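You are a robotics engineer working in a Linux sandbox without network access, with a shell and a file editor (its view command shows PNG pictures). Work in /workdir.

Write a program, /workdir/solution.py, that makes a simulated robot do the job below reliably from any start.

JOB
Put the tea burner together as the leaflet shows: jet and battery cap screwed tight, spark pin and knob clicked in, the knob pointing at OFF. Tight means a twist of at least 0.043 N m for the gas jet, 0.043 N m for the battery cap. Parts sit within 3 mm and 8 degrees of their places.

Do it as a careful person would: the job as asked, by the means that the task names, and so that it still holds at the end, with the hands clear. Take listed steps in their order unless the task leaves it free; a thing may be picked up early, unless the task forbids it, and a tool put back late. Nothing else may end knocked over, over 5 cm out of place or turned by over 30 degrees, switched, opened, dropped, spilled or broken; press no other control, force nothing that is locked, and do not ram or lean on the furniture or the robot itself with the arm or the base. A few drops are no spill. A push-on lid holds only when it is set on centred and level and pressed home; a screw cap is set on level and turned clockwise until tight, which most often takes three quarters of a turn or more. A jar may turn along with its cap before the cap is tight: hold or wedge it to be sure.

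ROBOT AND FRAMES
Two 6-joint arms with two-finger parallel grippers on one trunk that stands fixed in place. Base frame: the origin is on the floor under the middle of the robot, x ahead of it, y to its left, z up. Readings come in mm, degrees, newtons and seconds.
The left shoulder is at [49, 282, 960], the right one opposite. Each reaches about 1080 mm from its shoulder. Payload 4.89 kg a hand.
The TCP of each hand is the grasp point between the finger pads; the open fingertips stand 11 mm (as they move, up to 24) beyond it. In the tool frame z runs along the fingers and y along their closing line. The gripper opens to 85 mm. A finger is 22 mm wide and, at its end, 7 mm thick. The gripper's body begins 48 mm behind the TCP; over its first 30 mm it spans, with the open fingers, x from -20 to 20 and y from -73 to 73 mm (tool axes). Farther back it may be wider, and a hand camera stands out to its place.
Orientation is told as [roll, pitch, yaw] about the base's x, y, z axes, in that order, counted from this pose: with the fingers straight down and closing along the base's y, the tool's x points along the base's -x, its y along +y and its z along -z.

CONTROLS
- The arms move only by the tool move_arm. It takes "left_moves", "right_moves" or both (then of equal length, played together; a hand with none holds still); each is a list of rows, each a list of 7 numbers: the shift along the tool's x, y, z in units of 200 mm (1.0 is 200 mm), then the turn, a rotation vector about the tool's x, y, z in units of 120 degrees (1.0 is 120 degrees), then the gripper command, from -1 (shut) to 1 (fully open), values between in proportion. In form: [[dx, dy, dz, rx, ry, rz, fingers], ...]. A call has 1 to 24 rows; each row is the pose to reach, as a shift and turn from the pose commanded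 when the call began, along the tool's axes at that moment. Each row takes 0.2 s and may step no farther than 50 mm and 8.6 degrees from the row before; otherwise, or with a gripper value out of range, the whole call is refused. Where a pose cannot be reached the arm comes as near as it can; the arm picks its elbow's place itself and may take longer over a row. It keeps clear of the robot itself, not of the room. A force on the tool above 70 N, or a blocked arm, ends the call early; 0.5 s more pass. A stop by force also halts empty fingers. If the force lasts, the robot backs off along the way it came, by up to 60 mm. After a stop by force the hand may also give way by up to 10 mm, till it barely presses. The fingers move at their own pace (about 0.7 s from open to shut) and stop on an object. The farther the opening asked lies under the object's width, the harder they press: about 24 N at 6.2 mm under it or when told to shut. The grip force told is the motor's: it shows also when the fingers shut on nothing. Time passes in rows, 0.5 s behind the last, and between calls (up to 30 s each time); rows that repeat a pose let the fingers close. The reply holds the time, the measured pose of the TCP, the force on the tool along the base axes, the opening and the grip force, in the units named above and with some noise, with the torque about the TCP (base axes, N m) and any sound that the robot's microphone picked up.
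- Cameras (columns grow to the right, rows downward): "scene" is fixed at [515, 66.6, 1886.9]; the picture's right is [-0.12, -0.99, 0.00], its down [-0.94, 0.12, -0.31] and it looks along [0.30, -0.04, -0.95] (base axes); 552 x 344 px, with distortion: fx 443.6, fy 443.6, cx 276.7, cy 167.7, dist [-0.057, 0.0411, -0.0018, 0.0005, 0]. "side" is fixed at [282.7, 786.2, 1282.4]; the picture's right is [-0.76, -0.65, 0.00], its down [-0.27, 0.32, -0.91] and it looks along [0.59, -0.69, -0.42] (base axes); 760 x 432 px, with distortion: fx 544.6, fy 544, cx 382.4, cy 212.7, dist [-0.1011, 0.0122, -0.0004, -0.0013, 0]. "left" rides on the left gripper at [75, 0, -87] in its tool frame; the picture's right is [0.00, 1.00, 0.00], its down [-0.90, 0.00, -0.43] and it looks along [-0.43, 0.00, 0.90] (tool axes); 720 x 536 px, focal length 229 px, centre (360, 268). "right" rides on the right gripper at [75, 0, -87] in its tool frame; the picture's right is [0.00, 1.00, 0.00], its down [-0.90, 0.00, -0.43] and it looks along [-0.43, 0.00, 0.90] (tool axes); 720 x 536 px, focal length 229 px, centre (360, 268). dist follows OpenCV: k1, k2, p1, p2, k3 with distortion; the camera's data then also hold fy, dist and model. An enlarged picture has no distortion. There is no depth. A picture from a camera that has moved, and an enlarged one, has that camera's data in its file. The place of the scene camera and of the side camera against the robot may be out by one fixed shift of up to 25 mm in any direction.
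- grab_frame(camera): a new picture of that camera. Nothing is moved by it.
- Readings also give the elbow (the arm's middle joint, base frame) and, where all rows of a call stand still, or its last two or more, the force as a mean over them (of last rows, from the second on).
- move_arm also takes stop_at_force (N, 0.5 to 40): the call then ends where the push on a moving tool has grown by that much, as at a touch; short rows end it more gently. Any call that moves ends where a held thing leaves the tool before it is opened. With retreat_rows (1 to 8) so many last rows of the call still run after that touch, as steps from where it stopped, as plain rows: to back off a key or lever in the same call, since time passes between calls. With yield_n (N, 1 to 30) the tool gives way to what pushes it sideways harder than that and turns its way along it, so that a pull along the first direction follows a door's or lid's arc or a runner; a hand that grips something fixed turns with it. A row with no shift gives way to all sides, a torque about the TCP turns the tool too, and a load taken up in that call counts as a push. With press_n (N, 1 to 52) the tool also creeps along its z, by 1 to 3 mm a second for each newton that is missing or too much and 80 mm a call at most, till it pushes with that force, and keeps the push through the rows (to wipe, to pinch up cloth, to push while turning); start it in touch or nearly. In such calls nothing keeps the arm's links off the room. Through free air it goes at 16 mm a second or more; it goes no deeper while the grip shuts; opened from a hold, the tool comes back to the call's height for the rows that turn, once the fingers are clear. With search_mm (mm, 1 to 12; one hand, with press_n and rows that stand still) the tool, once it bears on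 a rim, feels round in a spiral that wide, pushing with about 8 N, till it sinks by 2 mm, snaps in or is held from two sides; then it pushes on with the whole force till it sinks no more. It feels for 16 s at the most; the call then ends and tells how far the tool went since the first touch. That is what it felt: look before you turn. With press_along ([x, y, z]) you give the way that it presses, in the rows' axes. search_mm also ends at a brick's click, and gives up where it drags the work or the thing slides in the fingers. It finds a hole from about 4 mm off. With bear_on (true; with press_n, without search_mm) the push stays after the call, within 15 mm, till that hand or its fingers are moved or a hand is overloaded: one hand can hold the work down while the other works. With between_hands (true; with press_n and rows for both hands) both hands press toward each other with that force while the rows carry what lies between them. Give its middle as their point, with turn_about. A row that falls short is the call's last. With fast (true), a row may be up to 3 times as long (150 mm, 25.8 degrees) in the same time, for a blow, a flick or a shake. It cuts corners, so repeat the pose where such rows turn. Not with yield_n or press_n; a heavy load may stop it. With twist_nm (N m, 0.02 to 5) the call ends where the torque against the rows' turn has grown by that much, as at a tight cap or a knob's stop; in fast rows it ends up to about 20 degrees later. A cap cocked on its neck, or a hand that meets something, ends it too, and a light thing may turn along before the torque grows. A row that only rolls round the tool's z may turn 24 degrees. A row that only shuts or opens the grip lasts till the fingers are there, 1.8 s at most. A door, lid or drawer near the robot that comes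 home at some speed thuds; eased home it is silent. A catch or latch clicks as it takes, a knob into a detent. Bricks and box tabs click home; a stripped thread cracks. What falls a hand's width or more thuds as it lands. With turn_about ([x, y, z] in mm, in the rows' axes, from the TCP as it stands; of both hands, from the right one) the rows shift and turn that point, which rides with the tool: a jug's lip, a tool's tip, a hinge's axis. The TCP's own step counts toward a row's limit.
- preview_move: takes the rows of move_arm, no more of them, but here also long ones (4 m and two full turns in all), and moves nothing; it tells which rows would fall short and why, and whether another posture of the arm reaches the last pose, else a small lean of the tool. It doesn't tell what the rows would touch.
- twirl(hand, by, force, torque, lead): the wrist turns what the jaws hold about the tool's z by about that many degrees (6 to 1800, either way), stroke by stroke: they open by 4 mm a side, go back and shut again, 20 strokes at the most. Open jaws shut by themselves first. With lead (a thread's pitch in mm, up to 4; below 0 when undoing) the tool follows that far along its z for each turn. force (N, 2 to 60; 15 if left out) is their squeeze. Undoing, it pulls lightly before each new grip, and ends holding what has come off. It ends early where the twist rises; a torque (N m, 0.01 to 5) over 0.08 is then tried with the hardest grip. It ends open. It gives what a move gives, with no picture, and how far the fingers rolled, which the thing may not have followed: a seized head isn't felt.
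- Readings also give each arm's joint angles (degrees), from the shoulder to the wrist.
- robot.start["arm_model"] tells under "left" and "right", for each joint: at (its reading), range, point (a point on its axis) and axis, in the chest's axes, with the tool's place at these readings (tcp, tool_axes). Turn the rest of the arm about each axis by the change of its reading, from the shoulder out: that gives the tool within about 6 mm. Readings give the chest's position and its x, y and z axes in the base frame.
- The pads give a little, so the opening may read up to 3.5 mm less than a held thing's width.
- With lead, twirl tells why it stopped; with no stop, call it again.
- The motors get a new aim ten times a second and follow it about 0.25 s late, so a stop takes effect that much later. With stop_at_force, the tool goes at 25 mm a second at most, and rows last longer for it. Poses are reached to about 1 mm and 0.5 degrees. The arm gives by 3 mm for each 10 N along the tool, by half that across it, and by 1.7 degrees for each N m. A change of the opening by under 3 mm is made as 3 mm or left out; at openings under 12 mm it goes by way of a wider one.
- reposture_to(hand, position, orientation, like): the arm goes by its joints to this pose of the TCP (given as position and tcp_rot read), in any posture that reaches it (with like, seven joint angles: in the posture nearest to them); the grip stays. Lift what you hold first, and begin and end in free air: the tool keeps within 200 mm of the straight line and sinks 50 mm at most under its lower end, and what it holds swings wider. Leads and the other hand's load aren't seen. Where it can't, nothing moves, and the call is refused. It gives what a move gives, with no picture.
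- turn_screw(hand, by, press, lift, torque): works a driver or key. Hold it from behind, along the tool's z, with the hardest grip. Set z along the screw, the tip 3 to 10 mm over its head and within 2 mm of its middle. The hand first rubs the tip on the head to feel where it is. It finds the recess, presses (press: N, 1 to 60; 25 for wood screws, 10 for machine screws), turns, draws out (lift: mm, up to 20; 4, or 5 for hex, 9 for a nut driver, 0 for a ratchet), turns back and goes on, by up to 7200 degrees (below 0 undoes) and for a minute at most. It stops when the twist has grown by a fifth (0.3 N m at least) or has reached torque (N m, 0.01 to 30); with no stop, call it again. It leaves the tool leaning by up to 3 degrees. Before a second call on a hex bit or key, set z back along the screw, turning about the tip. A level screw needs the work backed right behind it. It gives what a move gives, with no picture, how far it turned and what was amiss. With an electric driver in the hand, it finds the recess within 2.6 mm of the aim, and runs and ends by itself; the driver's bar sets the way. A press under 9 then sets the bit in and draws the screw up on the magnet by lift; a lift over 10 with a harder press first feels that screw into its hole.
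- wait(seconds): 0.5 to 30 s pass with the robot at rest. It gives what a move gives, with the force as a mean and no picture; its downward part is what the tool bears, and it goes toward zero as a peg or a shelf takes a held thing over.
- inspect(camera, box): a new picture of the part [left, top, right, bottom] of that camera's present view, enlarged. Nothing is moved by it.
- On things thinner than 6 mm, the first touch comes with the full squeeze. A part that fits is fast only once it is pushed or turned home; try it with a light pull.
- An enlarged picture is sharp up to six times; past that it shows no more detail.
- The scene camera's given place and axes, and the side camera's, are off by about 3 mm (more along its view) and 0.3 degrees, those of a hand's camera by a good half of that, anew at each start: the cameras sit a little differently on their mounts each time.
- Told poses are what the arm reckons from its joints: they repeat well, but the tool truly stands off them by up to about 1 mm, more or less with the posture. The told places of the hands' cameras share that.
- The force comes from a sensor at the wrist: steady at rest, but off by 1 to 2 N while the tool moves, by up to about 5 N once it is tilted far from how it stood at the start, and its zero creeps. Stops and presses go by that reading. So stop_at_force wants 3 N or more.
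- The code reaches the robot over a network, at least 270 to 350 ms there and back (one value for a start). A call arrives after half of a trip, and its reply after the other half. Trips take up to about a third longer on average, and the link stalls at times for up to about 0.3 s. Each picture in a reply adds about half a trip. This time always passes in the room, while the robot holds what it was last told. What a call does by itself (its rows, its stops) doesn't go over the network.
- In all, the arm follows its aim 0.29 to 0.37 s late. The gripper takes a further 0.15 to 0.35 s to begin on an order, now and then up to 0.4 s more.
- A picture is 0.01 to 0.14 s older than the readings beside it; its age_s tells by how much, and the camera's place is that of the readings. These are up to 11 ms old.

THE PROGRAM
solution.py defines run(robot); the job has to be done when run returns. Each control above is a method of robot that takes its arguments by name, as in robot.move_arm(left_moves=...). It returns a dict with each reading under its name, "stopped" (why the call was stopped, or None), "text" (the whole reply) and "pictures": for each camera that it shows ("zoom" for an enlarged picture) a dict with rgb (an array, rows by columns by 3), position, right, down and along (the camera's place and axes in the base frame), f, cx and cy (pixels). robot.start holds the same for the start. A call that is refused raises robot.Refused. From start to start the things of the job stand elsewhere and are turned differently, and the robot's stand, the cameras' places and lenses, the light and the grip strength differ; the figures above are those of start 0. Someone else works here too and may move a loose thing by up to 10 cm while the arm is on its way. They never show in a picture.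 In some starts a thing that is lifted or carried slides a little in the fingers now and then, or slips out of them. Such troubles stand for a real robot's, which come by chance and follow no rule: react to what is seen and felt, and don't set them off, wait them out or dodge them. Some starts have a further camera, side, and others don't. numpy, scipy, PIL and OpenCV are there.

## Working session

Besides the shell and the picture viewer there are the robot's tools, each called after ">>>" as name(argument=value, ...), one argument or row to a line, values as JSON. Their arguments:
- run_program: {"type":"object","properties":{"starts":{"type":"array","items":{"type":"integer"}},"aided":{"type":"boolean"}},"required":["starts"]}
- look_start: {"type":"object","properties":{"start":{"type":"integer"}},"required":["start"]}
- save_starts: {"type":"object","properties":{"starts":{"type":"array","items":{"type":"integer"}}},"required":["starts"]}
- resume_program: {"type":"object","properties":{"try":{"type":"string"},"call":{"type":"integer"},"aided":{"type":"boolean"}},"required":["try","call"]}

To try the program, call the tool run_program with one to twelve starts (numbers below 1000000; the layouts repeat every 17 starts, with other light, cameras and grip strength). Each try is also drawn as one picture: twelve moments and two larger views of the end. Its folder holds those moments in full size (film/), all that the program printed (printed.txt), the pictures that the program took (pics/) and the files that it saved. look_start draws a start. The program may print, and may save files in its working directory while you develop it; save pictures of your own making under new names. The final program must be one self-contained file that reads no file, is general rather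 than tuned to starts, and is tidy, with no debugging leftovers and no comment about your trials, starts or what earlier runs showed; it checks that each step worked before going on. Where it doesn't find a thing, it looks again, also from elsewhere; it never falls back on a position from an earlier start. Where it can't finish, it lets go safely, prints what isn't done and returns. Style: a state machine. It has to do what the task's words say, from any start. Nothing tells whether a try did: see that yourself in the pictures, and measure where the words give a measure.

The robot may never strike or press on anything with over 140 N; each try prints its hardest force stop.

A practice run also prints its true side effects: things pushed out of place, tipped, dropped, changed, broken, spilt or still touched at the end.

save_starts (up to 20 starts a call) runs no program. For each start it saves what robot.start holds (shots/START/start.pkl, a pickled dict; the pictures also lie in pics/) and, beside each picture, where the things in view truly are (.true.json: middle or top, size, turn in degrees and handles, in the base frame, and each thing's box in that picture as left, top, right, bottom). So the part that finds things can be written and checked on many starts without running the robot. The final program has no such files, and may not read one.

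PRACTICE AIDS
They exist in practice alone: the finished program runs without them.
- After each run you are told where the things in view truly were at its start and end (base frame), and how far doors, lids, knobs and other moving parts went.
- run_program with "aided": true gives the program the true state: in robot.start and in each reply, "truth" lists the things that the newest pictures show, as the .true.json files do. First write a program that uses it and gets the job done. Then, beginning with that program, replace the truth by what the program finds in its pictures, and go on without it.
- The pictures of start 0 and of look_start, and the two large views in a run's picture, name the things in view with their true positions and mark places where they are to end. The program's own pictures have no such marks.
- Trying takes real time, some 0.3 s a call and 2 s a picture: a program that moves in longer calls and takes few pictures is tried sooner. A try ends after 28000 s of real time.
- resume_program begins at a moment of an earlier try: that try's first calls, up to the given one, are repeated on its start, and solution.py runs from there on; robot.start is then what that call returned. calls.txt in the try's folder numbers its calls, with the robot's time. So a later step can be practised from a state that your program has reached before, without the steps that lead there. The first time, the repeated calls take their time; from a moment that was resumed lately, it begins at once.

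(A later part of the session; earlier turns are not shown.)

```bash
cd /workdir/dev; cat p9*.py
```

```text
# ---------------------------------------------------------------- the job

USUAL_TABLE = 740.0
LOOKOUTS = ((780, 250), (780, 130), (780, 390), (700, 250))
SEEN, GLIMPSED = 0.4, 0.25
TWIST = 0.1
NUDGE = 36.0
PATIENCE = 12


class Job:
    """The state machine. Each state does one thing, checks it, and returns the next state."""

    def __init__(self, robot):
        self.readings = Readings(robot)
        self.hands = [Hand(self.readings, name) for name in ('left', 'right')]
        self.table, self.table_felt = USUAL_TABLE, False
        self.poses, self.ground, self.colours = {}, None, {}
        self.todo, self.done = list(PARTS), []
        self.block_shift = np.zeros(3)
        self.move = self.held = None
        self.begin_step()

    def begin_step(self):
        self.setbacks, self.bumps, self.dead_ends, self.misses = [], [], [], 0
        self.lost_at, self.placed = None, False

    # What is known

    @property
    def part(self):
        return self.move.part

    @property
    def hand(self):
        return self.move.hand

    def clouds(self, *without):
        return [moved(pose, SHAPES[name].points) for name, pose in self.poses.items() if name not in without]

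    def relief(self, *without):
        return Relief(self.table, self.clouds(*without) + ([self.ground.clutter] if self.ground else []), self.bumps)

    def clues(self, hand, view, near):
        known = {name: pose for name, pose in self.poses.items() if name != self.todo[0]}
        return Clues(view, self.colours[hand.name], self.ground, known, near)

    def neighbours(self, name, reach):
        """The loose things within reach of a thing, the nearest first."""
        room = Relief(self.table, [moved(self.poses[name], SHAPES[name].points)]).room
        gaps = {other: room(moved(pose, SHAPES[other].points[::7])).min()
                for other, pose in self.poses.items() if other not in (name, 'body', *self.done)}
        return sorted((other for other in gaps if gaps[other] < reach), key=gaps.get)

    def update(self, name, pose):
        """Notes a thing's pose; the fitted parts go along with the body."""
        for fitted in self.done if name == 'body' else ():
            self.poses[fitted] = pose @ inv(self.poses['body']) @ self.poses[fitted]
        self.poses[name] = pose

    def track(self, name, view, reach, in_front=NO_POINTS):
        """Corrects the place of the body or a fitted part by a picture. Returns whether it was seen."""
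        before, focus = self.poses[name], self.seat(PARTS[self.todo[0]])
        view = view.toward(focus, self.clouds(name) + [in_front])
        turning = {} if name in PARTS and PARTS[name].symmetry == ROUND else {'c': reach / 5}
        motions = motions_of(x=reach, y=reach, **turning, z=0.3)
        pose, score = fit_shape([view], SHAPES[name], before, motions, 2, focus[:3, 3])
        debug.fitted(view, 'mate' if reach < 5 else 'wide', name, pose, score, before) #DBG
        if score > GLIMPSED:
            self.update(name, raised(pose, (before - pose)[2, 3]))
        return score > GLIMPSED

    def seat(self, part):
        """Where a part belongs, going by where its mate is."""
        seat = self.poses['body'] @ part.seat
        if part.mate != 'body':
            seat[:2, 3] = self.poses[part.mate][:2, 3]
        return seat

    def seated(self, part, pose):
        """Whether a part in this pose is in its place."""
        error = inv(self.seat(part)) @ pose
        off = moved(error, part.shape.middle) - part.shape.middle
        askew = wrap(heading(error[:3, 0]), 360 / len(part.symmetry)) if part.keyed else 0.0
        return norm(off[:2]) < 3 and abs(off[2]) < 3 and tilt_of(error) < 8 and abs(askew) < 8

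    def bare_spots(self, near, count, part=None):
        """Places on the table with room for a part or else for the shut fingers, each with its cost."""
        spots = self.ground.spots
        if part:
            room = self.relief(part.name).room(spots) - breadth(part.shape.at(part.rest)) / 2
        else:
            room = self.relief().room(spots) - 2 * PAD
        costs = np.linalg.norm(spots - near[:2, 3], axis=1) / 250 + np.maximum(70 - room, 0) / 25
        costs[room < 15] = np.inf
        for _ in range(count):
            if np.isfinite(costs).any():
                spot = spots[costs.argmin()]
                yield spot, costs.min()
                costs[np.linalg.norm(spots - spot, axis=1) < 90] = np.inf

    def rests(self, part, near):
        """Poses on the bare table in which a part can be put down, each with its cost."""
        rest = part.rest if tilt_of(near) > 45 else np.eye(4)
        yaws = ROUND if tilt_of(rest) > 45 else range(0, 360 // len(part.symmetry), 15)
        return [(shift(*spot, self.table) @ turn(z=yaw) @ rest, cost)
                for spot, cost in self.bare_spots(near, 6, part) for yaw in yaws]

    def holding(self):
        if self.held is None:
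            return False
        return abs(self.hand.opening - self.move.grip.width) < min(5, self.move.grip.width / 2)

    def height(self):
        """How far the held part is over its target."""
        return (self.hand.pose @ self.held - self.move.target)[2, 3]

    def load(self, hand):
        """Points of what a hand carries, in the tool's frame."""
        if self.held is None or hand is not self.hand:
            return NO_POINTS
        points = self.part.shape.points
        return moved(self.held, points[::len(points) // 600 + 1])

    def park(self, *working):
        """Takes the idle hands well out of the way."""
        for hand in sorted(self.hands, key=lambda hand: -hand.side * hand.pose[1, 3]):
            spot = shift(420, hand.side * 600, self.table + 260) @ turn(z=hand.side * 30) @ FINGERS_DOWN
            if hand not in working and norm((hand.pose - spot)[:3, 3]) > 30:
                hand.travel(spot, self.relief(), opening=WIDE_OPEN)

    def adopt(self, moves):
        """Takes up the first of these moves that the arm can make."""
        for move in moves:
            hand, relief = move.hand, self.relief(move.part.name)
            self.park(hand)
            source, target = move.source @ move.grip.tool, move.target @ move.grip.tool
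            fetch = hand.route(hand.pose, source, relief, fast=True) if self.held is None else [hand.pose]
            if hand.can_follow(fetch + hand.route(fetch[-1], target, relief, fast=True)):
                self.move = move
                debug.planned(move) #DBG
                return True
        return False

    def setback(self, trouble, remedy):
        """The state that deals with a trouble, unless this step has had too many."""
        self.setbacks.append(trouble)
        debug.say('SETBACK', self.todo[0], trouble, '->', remedy.__name__) #DBG
        return remedy if len(self.setbacks) <= PATIENCE else self.give_up

    def try_again(self, trouble):
        """Offers the held part to its seat anew: as before, then turned otherwise, then with another grip."""
        tries = self.setbacks.count(trouble)
        if tries:
            self.bumps.append(self.move.target @ inv(self.held))
        return self.setback(trouble, (self.carry, self.aim, self.put_down)[tries % 3])

    # Finding things

    def survey(self):
        """Looks over the whole table with both hands' cameras; after a miss, from elsewhere."""
        x, y = LOOKOUTS[self.misses % len(LOOKOUTS)]
        for hand in sorted(self.hands, key=lambda hand: hand.side * hand.pose[1, 3]):
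            lookout = shift(x, hand.side * y, self.table + 425) @ turn(y=-10) @ FINGERS_DOWN
            hand.travel(lookout, self.relief(), self.load(hand), None if len(self.load(hand)) else WIDE_OPEN)
        if self.held is not None and not self.holding():
            return self.setback('it slipped out of the fingers', self.let_go)
        views = []
        for hand in self.hands:
            middle = hand.pose[1, 3]
            views.append(hand.look(lattice(585, 1210, middle - 330, middle + 330, self.table, self.table, 700), 0))
            views[-1].fingers = np.vstack([views[-1].fingers, moved(hand.pose, self.load(hand))])
        survey, part = Survey(views, self.table, self.poses), PARTS[self.todo[0]]
        survey.find(['body'])
        if 'body' not in survey.poses:
            self.misses += 1
            return self.setback('the body was not found', self.survey)
        if 'body' not in self.poses or rows_between(self.poses['body'], survey.poses['body'], 6, 2) > 1:
            self.update('body', survey.poses['body'])
        for name in self.done:
            survey.accept(name, self.poses[name])
        loose = [name for name in ('block', *self.todo) if self.held is None or name != self.part.name]
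        survey.find(loose)
        debug.surveyed(views, survey) #DBG
        self.poses.update({name: survey.poses[name] for name in loose if name in survey.poses})
        self.colours = {hand.name: chart.colour for hand, chart in zip(self.hands, survey.charts)}
        if self.ground is None or (self.lost_at is None and set(loose) <= set(survey.poses)):
            self.ground = Ground(survey)
        if self.lost_at is None and self.misses < 2 and not set(loose) <= set(self.poses):
            self.misses += 1
            return self.survey
        if not self.table_felt:
            return self.feel_table
        if self.held is not None:
            return self.aim
        if self.lost_at is not None:
            zones = [(self.lost_at, 90 + 25 * self.misses, 60000)]
            zones += [(survey.poses[part.name][:3, 3], 15, 5000)] if part.name in survey.poses else []
            near = np.append(self.lost_at[:2], self.table + 30)
            clues = [self.clues(hand, view, near) for hand, view in zip(self.hands, views)]
            self.poses[part.name] = hunt(clues, part.shape, self.relief(part.name), zones, self.dead_ends[-2:])[0]
            debug.say('LEAD', part.name, self.poses[part.name]) #DBG
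            return self.search
        if part.name not in self.poses:
            self.misses += 1
            return self.setback('it was not found', self.survey)
        return self.choose

    def search(self):
        """Looks from two sides at where the next part may be, and works out how it lies."""
        part, relief = PARTS[self.todo[0]], self.relief()
        lead, clues = self.poses[part.name], []
        place = moved(lead, part.shape.middle)
        hand = max(self.hands, key=lambda hand: hand.side * place[1])
        self.park(hand)
        for side in (-1, 1):
            yaw = math.degrees(hand.bearing(place)) + side * (40, 20, 60)[self.misses % 3]
            spot = hand.within_reach(shift(*place) @ turn(z=yaw) @ turn(y=-10) @ FINGERS_DOWN, 70)
            lift = max(relief.overlap(spot, np.vstack([gripper_points(round(WIDE_OPEN), 4), HOUSING]), ROOMY) + 35, 100)
            hand.travel(hand.within_reach(raised(spot, lift)), relief, opening=WIDE_OPEN)
            view = hand.look(moved(lead, some(part.shape.points, 500)), 25 + breadth(part.shape) / 8)
            clues.append(self.clues(hand, view, place))
        pose, score = make_out(clues, part, self.relief(part.name), lead)
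        debug.fitted(clues[-1].view, 'made out', part.name, pose, score, lead) #DBG
        if self.placed:
            self.track('body', hand.look(), 8)
        if score > GLIMPSED and (self.placed or not part.proud) and self.seated(part, pose):
            self.poses[part.name] = self.seat(part)
            return self.next_step
        if score < SEEN:
            del self.poses[part.name]
            self.dead_ends.append(place)
            self.misses += 1
            return self.setback('it was not found again', self.survey)
        self.poses[part.name] = levelled(part, pose, self.relief(part.name))
        self.lost_at = moved(pose, part.shape.middle)
        return self.choose

    def feel_table(self):
        """Learns the table's height by a light touch on a bare spot; a surprise is checked elsewhere."""
        hand, height = self.hands[1], self.table + tip_reach(SHUT)
        touches = [shift(*spot, height) @ FINGERS_DOWN for spot, _ in self.bare_spots(hand.pose, 8)]
        touches = [touch for touch in touches if hand.posture(raised(touch, 60))[0] > 40]
        touch = touches[self.misses % len(touches)] if touches else None
        self.park(hand)
        if touch is None or hand.travel(raised(touch, 40), self.relief(), opening=SHUT):
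            self.misses += 1
            return self.setback('the table could not be felt', self.survey)
        near = raised(touch, 6)
        hand.play(paced([hand.pose, near], 4) + paced([near, raised(touch, -25)], 1.5), stop_at_force=4)
        error = (hand.pose - touch)[2, 3]
        debug.say('TABLE', error, touch) #DBG
        hand.rise(40)
        self.table += error
        self.poses = {name: raised(pose, error) for name, pose in self.poses.items()}
        self.table_felt = abs(error) < 4
        if not self.table_felt:
            self.misses += 1
            return self.setback('the table was not at the height supposed', self.survey)
        return self.choose

    # Taking a part

    def choose(self):
        """Picks the hand and the grip for the next part."""
        part = PARTS[self.todo[0]]
        if part.name not in self.poses:
            return self.survey
        pose, relief = self.poses[part.name], self.relief(part.name)
        if self.adopt(plan_moves(self.hands, part, pose, self.seat(part), relief, self.rests(part, pose))):
            return self.approach
        spots = list(self.bare_spots(pose, 5, part))
        fallen = tilt_of(pose) > 10 and not part.lies
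        if fallen and spots and self.adopt(plan_righting(self.hands, part, pose, relief, spots)):
            return self.approach
        return self.make_room

    def make_room(self):
        """Plans to set a neighbour a little aside that keeps the fingers from the next part."""
        part, moves = PARTS[self.todo[0]], []
        pose = self.poses[part.name]
        away = Relief(self.table, [moved(pose, part.shape.points)]).room
        for name in self.neighbours(part.name, 45):
            other, relief = PARTS.get(name, BLOCK), self.relief(name)
            picks = cheapest(ways_to_take(self.hands, other, self.poses[name], relief), 6)
            in_the_way = any(ways_to_take(self.hands, part, pose, self.relief(part.name, name)))
            for step in np.vstack([circle(NUDGE, 0, 9), circle(NUDGE * 0.6, 0, 9)]):
                rest = shift(*step - self.block_shift * (other is BLOCK)) @ self.poses[name]
                points = moved(rest, other.shape.points[::7])
                room = relief.room(points).min()
                inland = np.linalg.norm(self.ground.spots - rest[:2, 3], axis=1).min(initial=np.inf) < 30
                if room > 4 and inland and norm((rest - self.poses[name])[:3, 3]) > 10:
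                    cost = 20 * (not in_the_way) - min(away(points).min(), 40) / 4 - min(room, 12) / 3
                    moves += [to_rest(pick, rest, relief, cost) for pick in picks]
        self.misses += 1
        return self.setback('no grip on it is free', self.approach if self.adopt(cheapest(moves, 12)) else self.survey)

    def approach(self):
        """Hovers over the part and takes a close look at it and its neighbours."""
        part, hand, move = self.part, self.hand, self.move
        relief, tool = self.relief(), move.source @ move.grip.tool
        lift = max(relief.overlap(tool, gripper_points(round(move.grip.opening), 4), ROOMY) + 15, 30)
        if hand.travel(hand.within_reach(raised(tool, lift)), relief, opening=move.grip.opening):
            return self.setback('the hand did not get to it', self.survey)
        view = hand.look(moved(move.source, part.shape.points[::20]), 22)
        pose, score = settle(view, part.name, self.poses[part.name], 9, self.clouds(part.name))
        debug.fitted(view, 'seen', part.name, pose, score, self.poses[part.name]) #DBG
        if score < SEEN:
            trouble = 'it was not where it had been'
            if trouble in self.setbacks and part.name == self.todo[0]:
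                self.lost_at = moved(move.source, part.shape.middle)
                self.misses += 1
            return self.setback(trouble, self.survey)
        self.poses[part.name] = pose
        for name in self.neighbours(part.name, 25):
            near, score = settle(view, name, self.poses[name], 6, self.clouds(name), trust_turn=True)
            debug.fitted(view, 'neighbour', name, near, score, self.poses[name]) #DBG
            if score > SEEN:
                self.poses[name] = near
        planned = move.source
        move.source = min((pose @ turn(z=a) for a in part.symmetry), key=lambda p: norm(turn_of(inv(planned) @ p)))
        change = rows_between(tool, move.source @ move.grip.tool, 1.5, 3)
        free = np.isfinite(strain(hand, move.source[None] @ move.grip.tool, move.grip, self.relief(part.name))[0])
        if change > 8 or (change > 1 and not free):
            return self.setback('it lay otherwise than it had seemed', self.choose)
        return self.pick

    def pick(self):
        """Grips the part; one that sits on its seat already is first tried with a light pull."""
        part, hand, move = self.part, self.hand, self.move
        tool = move.source @ move.grip.tool
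        above = raised(tool, min((hand.pose - tool)[2, 3], 25))
        hand.go(above, tool, stop_at_force=8)
        if norm((hand.pose - tool)[:3, 3]) > 2.5:
            hand.rise(40)
            self.bumps.append(tool)
            return self.setback('something was in the way of the fingers', self.choose)
        hand.set_fingers(SHUT)
        self.held = shift(*(inv(hand.pose) @ tool)[:3, 3] * [1, 0, 1]) @ inv(move.grip.tool)
        if not self.holding():
            return self.setback('the fingers did not close on it', self.let_go)
        del self.poses[part.name]
        if part.name == self.todo[0]:
            self.lost_at, self.placed = None, False
        if part.proud and norm((move.source - self.seat(part))[:3, 3]) < 6 and hand.push(8, 8):
            move.target, move.final = raised(move.source, (self.seat(part) - move.source)[2, 3]), True
            return self.unscrew if part.pitch else self.click
        return self.carry

    # Putting it in its place

    def as_held(self):
        """The present move, with the grip as it has turned out."""
        return replace(self.move, cost=0.0, grip=replace(self.move.grip, tool=inv(self.held)))

    def aim(self):
        """Chooses anew where to take the held part: to its seat if the present grip allows, else to the table."""
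        moves = [to_seat(self.as_held(), self.seat(self.part), self.relief())] if self.part.name == self.todo[0] else []
        return self.carry if self.adopt(cheapest(moves, 1)) else self.put_down

    def put_down(self):
        """Finds a place on the table for the held part."""
        move, relief = self.as_held(), self.relief()
        moves = [to_rest(move, rest, relief, cost) for rest, cost in self.rests(self.part, move.source)]
        if self.part is BLOCK or not self.adopt(cheapest(moves, 12)):
            self.move = replace(move, target=move.source, final=False, tipping=False)
        return self.carry

    def carry(self):
        hand, move = self.hand, self.move
        over = raised(move.target, self.part.entry + 12 if move.final else 15) @ inv(self.held)
        short = hand.travel(hand.within_reach(over, 2), self.relief(), self.load(hand))
        if not self.holding():
            return self.setback('it slipped out of the fingers', self.let_go)
        if short:
            return self.setback('the hand did not get there with it', self.put_down)
        return self.sight if move.final else self.lower

    def sight(self):
        """Measures the held part and its mate in one picture."""
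        part, hand, move = self.part, self.hand, self.move
        expected = hand.pose @ self.held
        outline = part.shape.points[::20]
        surround = np.vstack([outline, circle(30, 0, 10)])
        view = hand.look(np.vstack([moved(expected, outline), moved(move.target, surround)]))
        pinch = moved(hand.pose, [0, 0, tip_reach(move.grip.width) - 5])
        taken = move.source @ move.grip.tool
        level = expected @ inv(move.source) @ turn(z=heading(taken[:3, 1]) - 90)
        close = view.toward(expected)
        firm = motions_of(level, x=1.5, b=3, z=0.5, y=0.4, a=2, c=2)
        sliding = motions_of(hand.pose, x=9, z=9, b=16, y=0.5, a=3, c=3)
        pose, score = fit_shape([close], part.shape, expected, firm, 2, pinch)
        debug.fitted(view, 'held', part.name, pose, score, expected) #DBG
        slid, better = fit_shape([close], part.shape, expected, sliding, 3, pinch)
        debug.say('   loose', slid, better, (slid - pose)[:3, 3]) #DBG
        if better > score + 0.1:
            pose, score = slid, better
            debug.fitted(view, 'slid', part.name, pose, score, expected) #DBG
        if score < GLIMPSED:
            return self.setback('it could not be made out in the fingers', self.put_down)
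        self.held = inv(hand.pose) @ pose
        before, in_front = self.seat(part), moved(pose, part.shape.points)
        if not self.track('body', hand.look(), 8, in_front):
            return self.setback('the body was not where it had been', self.survey)
        if not self.track(part.mate, view, 2, in_front) and part.mate != 'body':
            return self.setback(f'the {part.mate} was not where it had been', self.survey)
        move.target = self.seat(part) @ inv(before) @ move.target
        return self.lower

    def lower(self):
        """Lowers the part till it touches, and feels for the way in if that is too early."""
        part, hand, move = self.part, self.hand, self.move
        tool = move.target @ inv(self.held)
        entry, proud = (part.entry, part.proud) if move.final else (2, 0)
        over, near = raised(tool, entry + 5), raised(tool, min(entry, 8) + 1)
        self.readings.heard = ''
        hand.go(over)
        touched = hand.play(paced([over, near], 3) + paced([near, raised(tool, -9)], 1.6), stop_at_force=5)
        debug.say('LOWERED', touched, 'height', self.height(), 'off', (hand.pose @ self.held - move.target)[:2, 3]) #DBG
        if not self.holding():
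            return self.setback('it slipped out of the fingers', self.let_go)
        if not move.final:
            return self.release
        if self.height() > proud + 1.8:
            hand.feel_round()
            debug.say('SEARCHED height', self.height(), 'off', (hand.pose @ self.held - move.target)[:2, 3]) #DBG
        if not touched or self.height() > proud + 1.8 or norm((hand.pose @ self.held - move.target)[:2, 3]) > 8:
            return self.try_again('it did not go down to its seat')
        return self.screw if part.pitch else self.click if part.proud else self.release

    def click(self):
        """Pushes the part straight down, harder each time, till it snaps in or bears a light pull."""
        hand = self.hand
        for force in (20, 32):
            hand.push(-self.height() - 0.8 * force - 4, force)
            debug.say('PRESSED height', self.height(), self.readings.heard) #DBG
            if 'snap' in self.readings.heard:
                return self.release
            if self.height() > 3:
                break
        before = self.height()
        if before < 1.5 and hand.push(7, 5) and self.height() < before + 1:
            return self.release
        return self.try_again('it did not click in')

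    def wind(self, amount, torque):
        """Turns the held part clockwise, or back for an amount below zero, stroke by stroke.

        Returns how far it went, and whether the twist rose by the torque twice in a row.
        """
        part, hand, move = self.part, self.hand, self.move
        way, start = math.copysign(1, amount), min(self.height(), part.proud)
        axis, home = move.target[:3, 3], move.target @ inv(self.held)
        turned, angle, stopped, tight = 0.0, 0.0, False, False

        def tool(at, done):
            height = np.clip(start - way * (0.7 + part.pitch * done / 360), 0, part.proud + 1)
            return raised(turned_about(home, axis, turn(z=-way * at)), height)

        angles = np.arange(-360, 361, 5)
        barred = angles[~np.isfinite(strain(hand, np.array([tool(a, 0) for a in angles]), move.grip, self.relief()))]
        first, last = barred[barred < -10].max(initial=-320) + 5, barred[barred > 10].min(initial=320) - 5
        step = 360 / len(part.symmetry)
        debug.say('SWEEP', first, last) #DBG
        while turned < abs(amount) and last - first >= step + 20 and not tight:
            if last - angle < (20 if stopped else 5):
                back = angle - (angle - first) // step * step
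                hand.set_fingers(move.grip.opening)
                hand.play([tool(a, turned) for a in (*np.arange(angle, back, -15)[1:], back, back)], fast=True)
                hand.set_fingers(SHUT)
                angle = back
                if abs(hand.opening - move.grip.width) > 3:
                    break
            confirming, goal = stopped, min(last, angle + 20) if stopped else last
            path = np.linspace(angle, goal, math.ceil((goal - angle) / (2 if confirming else 7.5)) + 1)[1:]
            stopped = hand.play([tool(a, turned + a - angle) for a in path], twist_nm=torque)
            reached = last + 15 - (last + 15 + way * (heading(hand.pose[:3, 1]) - heading(home[:3, 1]))) % 360
            turned, angle, tight = turned + reached - angle, reached, stopped and confirming
            debug.say('STROKE', stopped, 'angle', angle, 'turned', turned, 'height', self.height()) #DBG
        move.target = move.target @ turn(z=-way * angle)
        return turned, tight

    def screw(self):
        """Screws the part on till it is tight, which must not be long before the thread's end."""
        length = 360 * self.part.turns
        turned, tight = self.wind(length + 720, TWIST)
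        debug.say('TIGHT', self.part.name, tight, turned, self.height()) #DBG
        if not self.holding():
            return self.setback('it came off its thread', self.let_go)
        if tight and turned > length - 240:
            return self.release
        return self.setback('it sat askew on its thread' if tight else 'it did not come tight', self.unscrew)

    def unscrew(self):
        """Takes the part off its thread for a fresh start."""
        self.wind(-360 * self.part.turns - 90, 5 * TWIST)
        if not self.holding():
            return self.setback('it came off its thread', self.let_go)
        if self.hand.push(8, 8):
            return self.setback('it stuck on its thread', self.unscrew)
        return self.try_again('it had to be unscrewed')

    def release(self):
        hand, move = self.hand, self.move
        self.poses[self.part.name], self.held, self.placed = move.target, None, move.final
        self.block_shift += (move.target - move.source)[:3, 3] * (self.part is BLOCK)
        hand.set_fingers(move.grip.opening)
        hand.rise(45)
        if move.tipping:
            self.lost_at = move.target[:3, 3]
        if move.final:
            return self.check
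        return self.setback('it had to be gripped anew', self.search if move.tipping else self.choose)

    def check(self):
        """Looks whether the part sits in its place; in doubt, it is looked at from two more sides."""
        part, hand, move = self.part, self.hand, self.move
        view = hand.look(moved(move.target, part.shape.points[::20]), 15).toward(move.target, self.clouds(part.name))
        turning = {} if part.symmetry == ROUND else {'c': 30 if part.pitch else 8}
        motions = motions_of(x=4, y=4, **turning, z=2, a=3, b=3)
        pose, score = fit_shape([view], part.shape, move.target, motions, 2 + len(turning))
        debug.fitted(view, 'check', part.name, pose, score, move.target) #DBG
        if score > SEEN and self.seated(part, pose):
            return self.next_step
        self.lost_at = move.target[:3, 3]
        return self.setback('it was not seen in its place', self.search)

    def next_step(self):
        self.done.append(self.todo.pop(0))
        self.begin_step()
        return self.choose if self.todo else self.finish

    # Troubles, and the end

    def let_go(self):
        """Opens a hand that has lost its part, and backs off to look again."""
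        if self.part.name == self.todo[0]:
            self.lost_at = moved(self.hand.pose @ self.held, self.part.shape.middle)
        self.held = None
        self.hand.set_fingers(self.move.grip.opening)
        self.hand.rise(45)
        return self.survey

    def give_up(self):
        """Sets down what is held: on the bare table if that works, else where it is."""
        if self.holding():
            fast = self.move.final and self.height() < self.part.entry and self.hand.push(8, 8)
            if not fast and len(self.setbacks) == PATIENCE + 1:
                return self.put_down
            self.hand.push(self.table - self.hand.pose[2, 3], 4)
            self.let_go()
        return self.finish

    def finish(self):
        if self.todo:
            print(f'Stopped at the {self.todo[0]}: {self.setbacks[PATIENCE]}. Not done: {", ".join(self.todo)}.')
        else:
            print('The tea burner is put together.')
        self.park()
        debug.verdict(self) #DBG


def run(robot):
    job = Job(robot)
    state = job.survey
    while state:
        debug.entered(job, state) #DBG
        state = state()
```

```bash
cd /workdir/dev; cat p6*.py p7*.py
```

```text
# ---------------------------------------------------------------- the parts and their grips

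ROUND = tuple(range(0, 360, 15))
SIXTHS = tuple(range(0, 360, 60))
QUARTERS = (0, 90, 180, 270)
BOTH_WAYS = (0, 180)
LEANS = (0, 6, -6, 12, -12, 18, -18, 25, -25, 33, -33)
STEEP_LEANS = (0, 18, -18, 36, -36, 45, -45, 54, -54)


@dataclass
class Grip:
    """A way to hold a part: the tool's pose in the part's frame, and the openings on it and round it."""
    tool: np.ndarray
    width: float
    opening: float
    cost: float


def pinches(point, width, floor, yaws=(0,), leans=LEANS, roll=0.0, cost=0.0, rest=np.eye(4)):
    """Grips whose pads meet the part round a point, and reach down to the floor's height.

    They are laid out for the part resting as `rest` has it, at yaw 0 closing along y.
    """
    grips = []
    for lean in leans:
        sine, cosine = abs(math.sin(math.radians(lean))), math.cos(math.radians(lean))
        depth = point[2] - floor
        behind = depth * sine / cosine
        ahead = min(depth * cosine / max(sine, 1e-6), 2 * PAD / cosine - behind)
        corner = shift(x=(ahead - behind) / 2, z=-depth)
        pad = corner @ turn(y=abs(lean)) @ shift(x=-PAD, z=tip_reach(width)) @ FINGERS_DOWN
        pad = turn(z=180) @ pad @ turn(z=180) if lean < 0 else pad
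        for yaw in yaws:
            tool = inv(rest) @ shift(*point) @ turn(z=yaw) @ turn(x=roll) @ pad
            for gap, extra in ((16, 0), (8, 1.5)):
                grips.append(Grip(tool, width, min(width + gap, WIDE_OPEN), cost + extra))
    return grips


def about_axis(grips, angles):
    return [Grip(turn(z=a) @ g.tool, g.width, g.opening, g.cost) for a in angles for g in grips]


def knob_grips():
    """Across the knob's bar, or round its skirt where the pads miss the bar's corners, which would turn it."""
    grips = pinches((0, 0, 19), 11.5, 13, BOTH_WAYS)
    for yaws, cost in (((0, 15, 30, 45, 90, 135, 150, 165), 2), ((59, 121), 6)):
        grips += about_axis(pinches((0, 0, 5), 38, 1.5, yaws, LEANS[::2] + (-40, -47), cost=cost), BOTH_WAYS)
    return grips


def on_deck(x, y, z):
    return shift(x, y, DECK + z)


@dataclass
class Part:
    """One step of the leaflet."""
    name: str
    seat: np.ndarray            # its pose on the body
    entry: float                # how far over its seat it begins to go in
    symmetry: tuple             # the turns about its axis that leave it alike
    grips: list
    mate: str = 'body'          # what it is aimed by
    proud: float = 0.0          # how far over its seat it stays till it is clicked or screwed home
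    pitch: float = 0.0          # of its thread, if it has one
    turns: float = 0.0          # that its thread takes
    lies: bool = False          # whether it rests on its side, as the spark pin does
    reversible: bool = False    # whether it is alike either way up

    @property
    def shape(self):
        return SHAPES[self.name]

    @property
    def rest(self):
        return PIN_LYING if self.lies else np.eye(4)

    @property
    def keyed(self):
        """Whether its turn about its axis matters in the end."""
        return self.symmetry != ROUND and not self.pitch


PIN_LYING = shift(z=5) @ turn(y=90) @ shift(z=-19.5)
PIN_IN_BLOCK = shift(26, 0, 15)
PARTS = {part.name: part for part in (
    Part('gas jet', on_deck(0, 0, 13), 5.5, SIXTHS, pinches((0, 0, 6), 14.2, 1.8, yaws=(90,)),
         proud=3.5, pitch=1.0, turns=3),
    Part('drip ring', on_deck(0, 0, 0), 9, (0,),
         about_axis(pinches((0, 63.6, 12), 4.8, 7.5, (0,), roll=-9)
                    + pinches((0, 63.6, 12), 4.8, 7.5, (180,), roll=9), ROUND)),
    Part('spark pin', on_deck(*PIN_SOCKET, 1.3), 7.5, ROUND,
         pinches((0, 0, 26), 10, 17)
         + pinches((3, 0, 5), 10, 1, BOTH_WAYS, STEEP_LEANS, rest=PIN_LYING)
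         + [grip for x in (-15, 15) for grip in pinches((x, 0, 5), 10, 1, BOTH_WAYS, (0,), cost=1.5, rest=PIN_LYING)]
         + [grip for y in (0, -6, 6) for grip in pinches((0, y, 5), 39, 1, (90, 270), (0,), cost=3, rest=PIN_LYING)],
         proud=7.0, lies=True),
    Part('burner cup', on_deck(0, 0, 3), 11, ROUND, pinches((0, 0, 27), 58, 20)),
    Part('flame ring', on_deck(0, 0, 30), 7, ROUND, pinches((0, 0, 11.5), 58, 7.2), 'burner cup'),
    Part('burner cap', on_deck(0, 0, 40), 7, ROUND, pinches((0, 0, 9), 54, 7.0), 'flame ring'),
    Part('pan support', on_deck(0, 0, 0.5), 5, QUARTERS,
         about_axis(pinches((0, 60.2, 59), 45.5, 54, BOTH_WAYS, LEANS + (40, -40, 47, -47))
                    + pinches((72, 0, 54), 5, 40, BOTH_WAYS, cost=15), (45,))),
    Part('trivet', on_deck(0, 0, 57.5), 8, QUARTERS, pinches((29, 0, 16), 4.6, 10, BOTH_WAYS), 'pan support'),
    Part('knob collar', on_deck(*VALVE, 0), 9, ROUND, pinches((0, 0, 5), 48, 1.5), reversible=True),
    Part('gas knob', on_deck(*VALVE, 8.5), 12, (0,), knob_grips(), proud=2.0),
    Part('battery', on_deck(*BATTERY_TUBE, -28), 40, ROUND, pinches((0, 0, 45.5), 14.2, 41.7)),
    Part('battery cap', on_deck(*BATTERY_TUBE, 4), 10, ROUND, pinches((0, 0, 16), 30, 10),
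         proud=4.0, pitch=2.0, turns=2),
)}
BLOCK = Part('block', np.eye(4), 0, (0,),
             [grip for x in (0, -20, 20) for grip in pinches((x, 0, 17), 50, 12.5, BOTH_WAYS, cost=abs(x) / 20)])


# ---------------------------------------------------------------- planning a carry

TIGHT, SNUG, EASY, ROOMY, WRIST_ROOM = 1.5, 4.5, 10.5, 19.5, 60.0
STEEPEST = 58.0
REGRIP_COST = 8.0
BUMP_COST = 8.0


class Relief:
    """The height of whatever stands on the table, cell by cell, and the tool poses at which a hand was stopped."""

    CELL, CORNER, SIZE = 1.5, np.array([350.0, -900.0]), np.array([700, 1200])

    def __init__(self, table, clouds, bumps=()):
        self.table, self.bumps = table, bumps
        self.heights = np.full(self.SIZE, table, np.float32)
        self.grown = {}
        for cloud in clouds:
            np.maximum.at(self.heights, self.cells(cloud), cloud[:, 2].astype(np.float32))

    def cells(self, points):
        at = np.clip(((points[..., :2] - self.CORNER) / self.CELL).astype(int), 0, self.SIZE - 1)
        return at[..., 0], at[..., 1]

    def under(self, points, margin):
        """The greatest height within the margin round each point; for a margin below zero, the least."""
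        if margin not in self.grown:
            width = 2 * round(abs(margin) / self.CELL) + 1
            brush = cv2.getStructuringElement(cv2.MORPH_ELLIPSE if margin < ROOMY else cv2.MORPH_RECT, (width, width))
            self.grown[margin] = (cv2.dilate if margin > 0 else cv2.erode)(self.heights, brush)
        return self.grown[margin][self.cells(points)]

    def overlap(self, poses, points, margin):
        """For each pose, how far it must rise for the points that ride with it to be clear."""
        world = riding(poses, points)
        return (self.under(world, margin) - world[..., 2]).max(-1)

    def gap(self, poses, points):
        """For each pose, how far it must rise or sink for the points to rest on something."""
        return np.clip(0, self.overlap(poses, points, -SNUG), self.overlap(poses, points, SNUG))

    def room(self, points):
        """How far each point is from the nearest thing."""
        bare = (self.heights < self.table + 1).astype(np.uint8)
        return cv2.distanceTransform(bare, cv2.DIST_L2, 5)[self.cells(points)] * self.CELL


def strain(hand, poses, grip, relief):
    """How awkward each tool pose is for the hand, and infinite where it can't be had."""
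    spare, roll, wrist = hand.posture(poses)
    tilt = np.degrees(np.arccos(np.clip(-poses[:, 2, 2], -1, 1)))
    possible = (spare > 8) & (np.abs(roll) < 163) & (tilt < STEEPEST)
    cost = np.where(possible, (roll / 130) ** 2 + (tilt / 20) ** 2, np.inf)
    cost[(relief.under(wrist, WRIST_ROOM) + WRIST_ROOM > wrist[..., 2]).any(1)] = np.inf
    cost += np.maximum(-hand.side * wrist[:, 2, 1] - 100, 0) / 60 + (4 * poses[:, 2, 1]) ** 2
    for bump in relief.bumps:
        alike = np.abs((poses * bump)[:, :3, :3].sum(1)).min(1) > 0.985
        cost += BUMP_COST * (alike & (np.linalg.norm((poses - bump)[:, :3, 3], axis=1) < 15))
    left = np.flatnonzero(np.isfinite(cost))
    if len(left):
        poses = poses[left]
        fingers = np.vstack([gripper_points(round(grip.opening), 4), gripper_points(round(grip.width), 4)])
        lifted = poses.copy()
        lifted[:, 2, 3] += np.maximum(relief.overlap(poses, np.vstack([fingers, HOUSING]), ROOMY) + 14, 45)
        spare = hand.posture(lifted)[0]
        hits = (relief.overlap(poses, fingers, TIGHT) > -0.3) | (relief.overlap(poses, HOUSING, EASY) > -5)
        cost[left] += (np.where(hits | (spare < 3), np.inf, np.maximum(25 - spare, 0) / 12)
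                       + 2.5 * (relief.overlap(poses, fingers, SNUG) > 0)
                       + 0.8 * (relief.overlap(poses, fingers, EASY) > 0)
                       + 1.5 * (relief.overlap(poses, HOUSING, ROOMY) > -15))
    return cost


def best_turn(hand, grip, pose, angles, relief):
    """Of a part's poses turned by these angles, the one that suits the grip best, after its cost."""
    poses = np.array([pose @ turn(z=a) for a in angles])
    costs = strain(hand, poses @ grip.tool, grip, relief)
    return costs.min(), poses[costs.argmin()]


def best_seat(hand, grip, part, seat, relief):
    """The same at the part's seat; a part that is screwed on goes where a long stroke begins."""
    if not part.pitch:
        return best_turn(hand, grip, seat, part.symmetry, relief)
    poses = np.array([seat @ turn(z=-a) for a in ROUND])
    costs = strain(hand, poses @ grip.tool, grip, relief)
    ahead = np.array([np.roll(costs, -k) for k in range(len(ROUND))])
    length = np.isfinite(np.cumsum(ahead, 0)).sum(0)
    stretched = np.maximum(30 - hand.posture(poses @ grip.tool)[0], 0)
    costs = np.where(length > 6, costs.min() + 40 / np.maximum(length, 1) + stretched / 8, np.inf)
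    return costs.min(), poses[costs.argmin()]


@dataclass
class Move:
    """One carry of a thing by one hand: to its seat, or to another place on the table."""
    cost: float
    part: Part
    hand: Hand
    grip: Grip
    source: np.ndarray
    target: np.ndarray
    final: bool = False
    tipping: bool = False       # whether the thing is left to drop onto its foot


def cheapest(moves, count):
    return sorted((move for move in moves if np.isfinite(move.cost)), key=lambda move: move.cost)[:count]


def ways_to_take(hands, part, pose, relief):
    """Moves, as yet without a target, for each grip that is free on a part."""
    for hand in hands:
        for grip in part.grips:
            cost, source = best_turn(hand, grip, pose, part.symmetry, relief)
            if np.isfinite(cost):
                yield Move(cost + grip.cost, part, hand, grip, source, source)


def to_rest(move, rest, relief, extra=0.0):
    cost, target = best_turn(move.hand, move.grip, rest, move.part.symmetry, relief)
    return replace(move, cost=move.cost + cost + extra, target=target, final=False, tipping=False)


def to_seat(move, seat, relief):
    cost, target = best_seat(move.hand, move.grip, move.part, seat, relief)
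    return replace(move, cost=move.cost + cost, target=target, final=True, tipping=False)


def from_above(move, rest):
    """Whether the move's grip could take the part as it rests."""
    return any(tilt_of(rest @ turn(z=a) @ move.grip.tool) > 180 - STEEPEST for a in move.part.symmetry)


def plan_moves(hands, part, pose, seat, relief, rests):
    """The first carries of the easiest ways to the seat; `rests` lists poses to put the part down in."""
    picks = list(ways_to_take(hands, part, pose, relief))
    moves, picks = [to_seat(pick, seat, relief) for pick in picks], cheapest(picks, 10)
    places = ways_to_take(hands, part, seat, relief) if rests else ()
    places = cheapest((place for place in places if from_above(place, rests[0][0])), 16)
    best = min([move.cost for move in moves], default=np.inf)
    for rest, cost in rests if picks and places and best > picks[0].cost + places[0].cost + REGRIP_COST - 2 else ():
        cost += REGRIP_COST + min(to_rest(place, rest, relief).cost for place in places)
        if cost + picks[0].cost < best + 2:
            moves += [to_rest(pick, rest, relief, cost) for pick in picks]
            best = min(move.cost for move in moves)
    return cheapest(moves, 24)


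def grips_when_fallen(part, pose):
    """Grips at the widest place of a fallen part, each with the heading of its top and the tool's lean toward that."""
    points = moved(pose, part.shape.points)
    tops = [heading(pose[:3, 2])] if tilt_of(pose) < 155 else heading(pose[:3, 1]) + np.array(SIXTHS)
    for top, yaw in [(top, top) for top in tops] + [(tops[0], tops[0] + 90)]:
        reach = points @ turn(z=yaw)[:3, 1]
        width, middle = np.ptp(reach), (reach.min() + reach.max()) / 2
        point = np.mean([points[side * (reach - middle) > width / 2 - 0.4].mean(0) for side in (-1, 1)], 0)
        floor = max(points[:, 2].min() + 1.2, point[2] - 6)
        if width < WIDE_OPEN - 12:
            for grip in pinches(point, width, floor, (yaw, yaw + 180), STEEP_LEANS, rest=pose):
                x, _, z = -(turn(z=-top) @ pose @ grip.tool)[:3, 2]
                yield grip, top, heading([z, x])


def plan_righting(hands, part, pose, relief, spots):
    """Carries that take a fallen part and stand it up, or else lay it where that can be done next."""
    points, tilt, moves = part.shape.points, tilt_of(pose), []
    steady = 0.65 * heading([points[:, 2].mean(), np.ptp(points[points[:, 2] < 1, 0]) / 2])
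    places = np.array([shift(*spot, relief.table) @ turn(z=a) for spot, _ in spots for a in ROUND])
    prices = np.repeat([cost for _, cost in spots], len(ROUND))
    steep = pinches((0, 0, 8), 30, 2, (0,), (45,)) + pinches((0, 0, 8), 30, 2, (180,), (-45,))
    afterwards = np.min([strain(hand, places @ grip.tool, grip, relief) for hand in hands for grip in steep], 0)
    for (grip, top, lean), hand in itertools.product(grips_when_fallen(part, pose), hands):
        taking = grip.cost + strain(hand, pose[None] @ grip.tool, grip, relief)[0]
        fingers = moved(grip.tool, gripper_points(round(grip.width), 4))
        swings = {min(tilt, lean + last_lean) for last_lean in (18, 36, 45, 54)}
        swings = [swung for swung in swings if swung > min(tilt - steady, 85)] + [0.0] * (abs(lean) < 20)
        for swung in swings if np.isfinite(taking) else ():
            attitude = turn(y=-swung) @ turn(z=-top) @ shift(*-moved(pose, part.shape.middle)) @ pose
            foot, tips = (moved(attitude, cloud)[:, 2].min() for cloud in (points, fingers))
            fall = max(foot - tips + 1, 0)
            targets = places @ raised(attitude, fall - foot)
            costs = prices + strain(hand, targets @ grip.tool, grip, relief)
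            costs += afterwards if tilt - swung > steady else 0
            cost = taking + costs.min() + (tilt - swung + fall) / 3
            moves.append(Move(cost, part, hand, grip, pose, targets[costs.argmin()], tipping=True))
    return cheapest(moves, 24)


# ---------------------------------------------------------------- finding things on the table

def ramp(value, none, full):
    return np.clip((value - none) / (full - none), 0, 1)


def table_colour(view, table):
    """The colour of the table in a picture from high over it."""
    pixels = view.project(lattice(620, 1100, -500, 500, table, table, 10))[0]
    columns, rows = pixels[view.inside(pixels)].astype(int).T
    return np.median(view.rgb[rows, columns], 0).astype(np.float32)


def paint_maps(view, colour):
    """For each paint, how much each pixel looks like it; colours are judged against the table's."""
    smooth = cv2.GaussianBlur(view.rgb.astype(np.float32), (0, 0), 0.6)
    light, green, blue = np.moveaxis(np.log((smooth + 8) / (colour + 8)), 2, 0)
    red = light - green
    yellow = green - blue - 0.2 * red
    return {
        TABLE: ramp(np.abs(red), 0.26, 0.14) * ramp(np.abs(yellow), 0.16, 0.08) * ramp(light, -1.2, -0.8),
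        BLACK: ramp(light, -0.45, -0.8) * ramp(np.abs(yellow), 0.3, 0.2),
        GREY: ramp(red, -0.15, -0.3) * ramp(np.abs(yellow), 0.25, 0.12) * ramp(light, -1.1, -0.7),
        YELLOW: ramp(yellow, 0.1, 0.22),
        RED: ramp(red, 0.18, 0.35) * ramp(yellow, 0.2, 0.05),
        BLUE: ramp(yellow, -0.12, -0.3) * ramp(red, 0.2, 0.0)}


class Chart:
    """A picture of the table laid out on the floor plan, without what has been accounted for."""

    CELL, CORNER, SIZE, BORDER = 2.0, np.array([540.0, -720.0]), (350, 700), 110

    def __init__(self, view, table):
        self.view, self.table = view, table
        self.colour = table_colour(view, table)
        self.paints = paint_maps(view, self.colour)
        self.open = np.ones((view.height, view.width), np.float32)
        self.layers = {}
        self.cover(view.fingers, 9)

    def cover(self, cloud, margin=2):
        """Takes a thing's picture out of the search."""
        pixels, depth = self.view.project(cloud)
        columns, rows = np.rint(pixels[self.view.inside(pixels) & (depth > 1)]).astype(int).T
        mask = np.ones_like(self.open)
        mask[rows, columns] = 0
        self.open = self.open * cv2.erode(mask, np.ones((2 * margin - 1,) * 2, np.uint8))
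        self.layers = {}

    def layer(self, paint, height):
        """The paint (or, for None, what is in sight at all) along the rays through a level plane."""
        if (paint, height) not in self.layers:
            corners = np.array([[0, 0], [0, 1], [1, 0], [1, 1]], np.float32) * 50 + 150
            places = self.CORNER + (corners - self.BORDER) * self.CELL
            local = (np.column_stack([places, np.full(4, self.table + height)]) - self.view.eye) @ self.view.axes.T
            pixels = self.view.centre + self.view.focal * local[:, :2] / local[:, 2:]
            warp = cv2.getPerspectiveTransform(corners[:, ::-1].copy(), pixels.astype(np.float32))
            picture = self.open if paint is None else self.paints[paint] * self.open
            size = [int(n) for n in np.add(self.SIZE, 2 * self.BORDER)[::-1]]
            flags = cv2.INTER_LINEAR | cv2.WARP_INVERSE_MAP
            self.layers[paint, height] = cv2.warpPerspective(picture, warp, size, flags=flags)
        return self.layers[paint, height]

    def window(self, layer, offset=(0, 0)):
        i, j = np.rint(np.divide(offset, self.CELL)).astype(int) + self.BORDER
        return layer[i:i + self.SIZE[0], j:j + self.SIZE[1]]

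    def match(self, stencil, yaw):
        """For each cell, how well the stencil's paint lies there with bare table on all sides."""
        inner, paint, sides, top = stencil
        score = sum(self.window(self.layer(paint, 3 * round(z / 3)), (x, y)) for x, y, z in moved(turn(z=yaw), inner))
        bare, seen = (np.maximum(self.layer(kind, 0), self.layer(kind, top)) for kind in (TABLE, None))
        for side in sides:
            offsets = moved(turn(z=yaw), side)[:, :2]
            found, possible = (1 + sum(self.window(layer, at) for at in offsets) for layer in (bare, seen))
            score *= found / possible
        return score / len(inner)

    def likeness(self, shape, pose, past):
        """How far the picture bears out a shape's paints, less for one that is mostly hidden; and how well it shows."""
        points = moved(pose, shape.points)
        facing, seen = (self.view.toward(pose, clouds).shows(points, points) for clouds in ((), past))
        columns, rows = np.rint(self.view.project(points[seen])[0]).astype(int).T
        borne = sum(self.paints[paint][rows, columns][shape.paint[seen] == paint].sum() for paint in set(shape.paint))
        whole = max(facing.sum(), 0.3 * len(points))
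        return borne / (0.7 * seen.sum() + 0.3 * whole), (seen.sum() / whole) ** 2


def stencil_of(shape):
    """Points inside a resting shape, the paint that it shows from above, points round it, and its height."""
    cell, margin = Chart.CELL, 6
    corner = shape.points[:, :2].min(0) - margin * cell
    cells = tuple(np.rint((shape.points[:, :2] - corner) / cell).astype(int).T)
    size = np.max(cells, 1) + margin + 1
    low, high, top = np.full(size, np.inf), np.full(size, -np.inf), np.full(size, -np.inf)
    np.maximum.at(top, cells, shape.points[:, 2])
    main = np.bincount(shape.paint[shape.points[:, 2] > top[cells] - 0.5]).argmax()
    np.minimum.at(low, cells, np.where(shape.paint == main, shape.points[:, 2], 1e3))
    np.maximum.at(high, cells, np.where(shape.paint == main, shape.points[:, 2], -1e3))
    solid = np.isfinite(low).astype(np.uint8)
    depth, gap = (cv2.distanceTransform(mask, cv2.DIST_L2, 3) for mask in (solid, 1 - solid))
    inner, outer = np.argwhere((depth > 1.2) & (high >= low)), np.argwhere((gap > 1.2) & (gap < 3.2))
    inner, outer = (np.random.default_rng(0).permutation(found)[:count] for found, count in ((inner, 70), (outer, 56)))
    heights = 0.25 * low[tuple(inner.T)] + 0.75 * high[tuple(inner.T)]
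    outer = outer[np.argsort((np.arctan2(*((outer - size / 2) / size).T) + np.pi / 4) % (2 * np.pi))]
    sides = np.array_split(np.pad(corner + outer * cell, ((0, 0), (0, 1))), 4)
    return np.column_stack([corner + inner * cell, heights]), main, sides, round(high.max())


def breadth(shape):
    return float(np.ptp(shape.points[:, :2], axis=0).max())


def is_round(points):
    """Whether these points look about as wide from every side."""
    widths = np.ptp(points[::5] @ circle(1, 0, 0.3).T, axis=0)
    return widths.max() < 1.2 * widths.min()


def settle(view, name, pose, reach, past, trust_turn=False):
    """Fits a resting thing to a picture, trying each turn of it that looks much alike from above."""
    shape, views = SHAPES[name], [view.toward(pose, past)]
    symmetry = PARTS[name].symmetry if name in PARTS else (0,)
    standing, sliding = abs(pose[2, 2]) > 0.7, motions_of(x=reach, y=reach)
    if standing and symmetry == ROUND:
        return fit_shape(views, shape, pose, sliding, 2)
    if trust_turn:
        trials = [pose]
    elif standing and is_round(shape.points):
        trials = [pose @ turn(z=a) for a in range(0, 360 // len(symmetry), 20)]
    else:
        trials = [turned_about(pose, moved(pose, shape.points.mean(0)), turn(z=a)) for a in BOTH_WAYS]
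    motions = np.vstack([sliding, motions_of(pose if standing else np.eye(4), c=4 if trust_turn else 12)])
    return max((fit_shape(views, shape, trial, motions, 3) for trial in trials), key=lambda fit: fit[1])


class Survey:
    """What pictures from high over the table show on it."""

    def __init__(self, views, table, earlier):
        self.charts = [Chart(view, table) for view in views]
        self.table, self.earlier = table, earlier
        self.poses, self.clouds = {}, []

    def accept(self, name, pose):
        self.poses[name] = pose
        self.clouds.append(moved(pose, SHAPES[name].points))
        for chart in self.charts:
            chart.cover(self.clouds[-1])

    def guesses(self, shape, rest):
        """The places where the colours best suit a shape that rests in this way."""
        resting = shape.at(rest)
        stencil = stencil_of(resting)
        yaws = [0] if is_round(resting.points) and shape is not BODY else range(0, 180, 10)
        scores = np.array([[chart.match(stencil, yaw) for chart in self.charts] for yaw in yaws])
        scores = scores.max(1) + 0.3 * scores.min(1)
        enough, apart = max(0.15, 0.55 * scores.max()), int(breadth(resting) / 2 / Chart.CELL) + 5
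        for _ in range(3):
            k, i, j = np.unravel_index(scores.argmax(), scores.shape)
            if scores[k, i, j] > enough:
                place = Chart.CORNER + Chart.CELL * np.array([i, j])
                yield float(scores[k, i, j]), shift(*place, self.table) @ turn(z=yaws[k]) @ rest
            scores[:, max(i - apart, 0):i + apart, max(j - apart, 0):j + apart] = 0

    def likeliest(self, name):
        """A thing's likeliest pose, after its score by colours and edges."""
        shape, found = SHAPES[name], [(0.0, None)]
        guesses = list(self.guesses(shape, PARTS[name].rest if name in PARTS else np.eye(4)))
        if name == 'spark pin' and 'block' in self.poses:
            guesses.append((0.8, self.poses['block'] @ PIN_IN_BLOCK))
        if name in self.earlier:
            guesses.append((0.8, self.earlier[name]))
        for match, pose in guesses:
            chart = max(self.charts, key=lambda chart: chart.likeness(shape, pose, self.clouds)[0])
            pose, edges = settle(chart.view, name, pose, 5 + breadth(shape) / 30, self.clouds)
            likeness, sight = np.transpose([chart.likeness(shape, pose, self.clouds) for chart in self.charts])
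            found.append((match * edges * (likeness @ sight) / (sight.sum() + 1e-6), pose))
        debug.say('   ', name, sorted([round(float(f[0]), 2) for f in found[1:]])[::-1]) #DBG
        return max(found, key=lambda entry: entry[0])

    def find(self, names):
        """Accounts for the things, the large and the plain to see first."""
        names = sorted(names, key=lambda name: -breadth(SHAPES[name]))
        for enough in (0.3, 0.17, 0.07):
            for name in names:
                if name not in self.poses:
                    score, pose = self.likeliest(name)
                    if score > enough:
                        self.accept(name, pose)


class Ground:
    """The table top as a survey shows it: spots well inside it, and what is neither table nor a thing of the job."""

    TALL = 320.0

    def __init__(self, survey):
        self.table = survey.table
        bare, seen = (np.max([chart.window(chart.layer(paint, 0)) for chart in survey.charts], 0) > 0.5
                      for paint in (TABLE, None))
        brush = np.ones((9, 9), np.uint8)
        patches = cv2.morphologyEx(np.uint8(bare), cv2.MORPH_OPEN, np.ones((21, 21), np.uint8))
        top = np.zeros_like(patches)
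        if patches.any():
            cv2.fillConvexPoly(top, cv2.convexHull(cv2.findNonZero(patches)), 1)
        inland = cv2.distanceTransform(np.pad(top, 1), cv2.DIST_L2, 5)[1:-1, 1:-1] * Chart.CELL
        unknown = cv2.morphologyEx(np.uint8(seen & ~bare), cv2.MORPH_OPEN, brush)
        self.foreign = np.pad(cv2.dilate(unknown | 1 - top, brush), 1, constant_values=1)
        self.spots = Chart.CORNER + 10 * Chart.CELL * np.argwhere((inland > 70)[::10, ::10])
        clutter = Chart.CORNER + Chart.CELL * np.argwhere(unknown & (inland > 12))
        self.clutter = np.column_stack([clutter, np.full(len(clutter), self.table + self.TALL)])

    def foreign_in(self, view):
        """The pixels of a picture that look at something foreign."""
        pixels = np.stack(np.meshgrid(np.arange(view.width), np.arange(view.height)), -1)
        rays = np.pad((pixels - view.centre) / view.focal, ((0, 0), (0, 0), (0, 1)), constant_values=1) @ view.axes
        places = view.eye[:2] + rays[..., :2] * (self.table - view.eye[2]) / np.minimum(rays[..., 2:], -1e-3)
        cells = np.clip((places - Chart.CORNER) / Chart.CELL + 1.5, 0, np.add(Chart.SIZE, 1)).astype(int)
        return self.foreign[cells[..., 0], cells[..., 1]] > 0
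```

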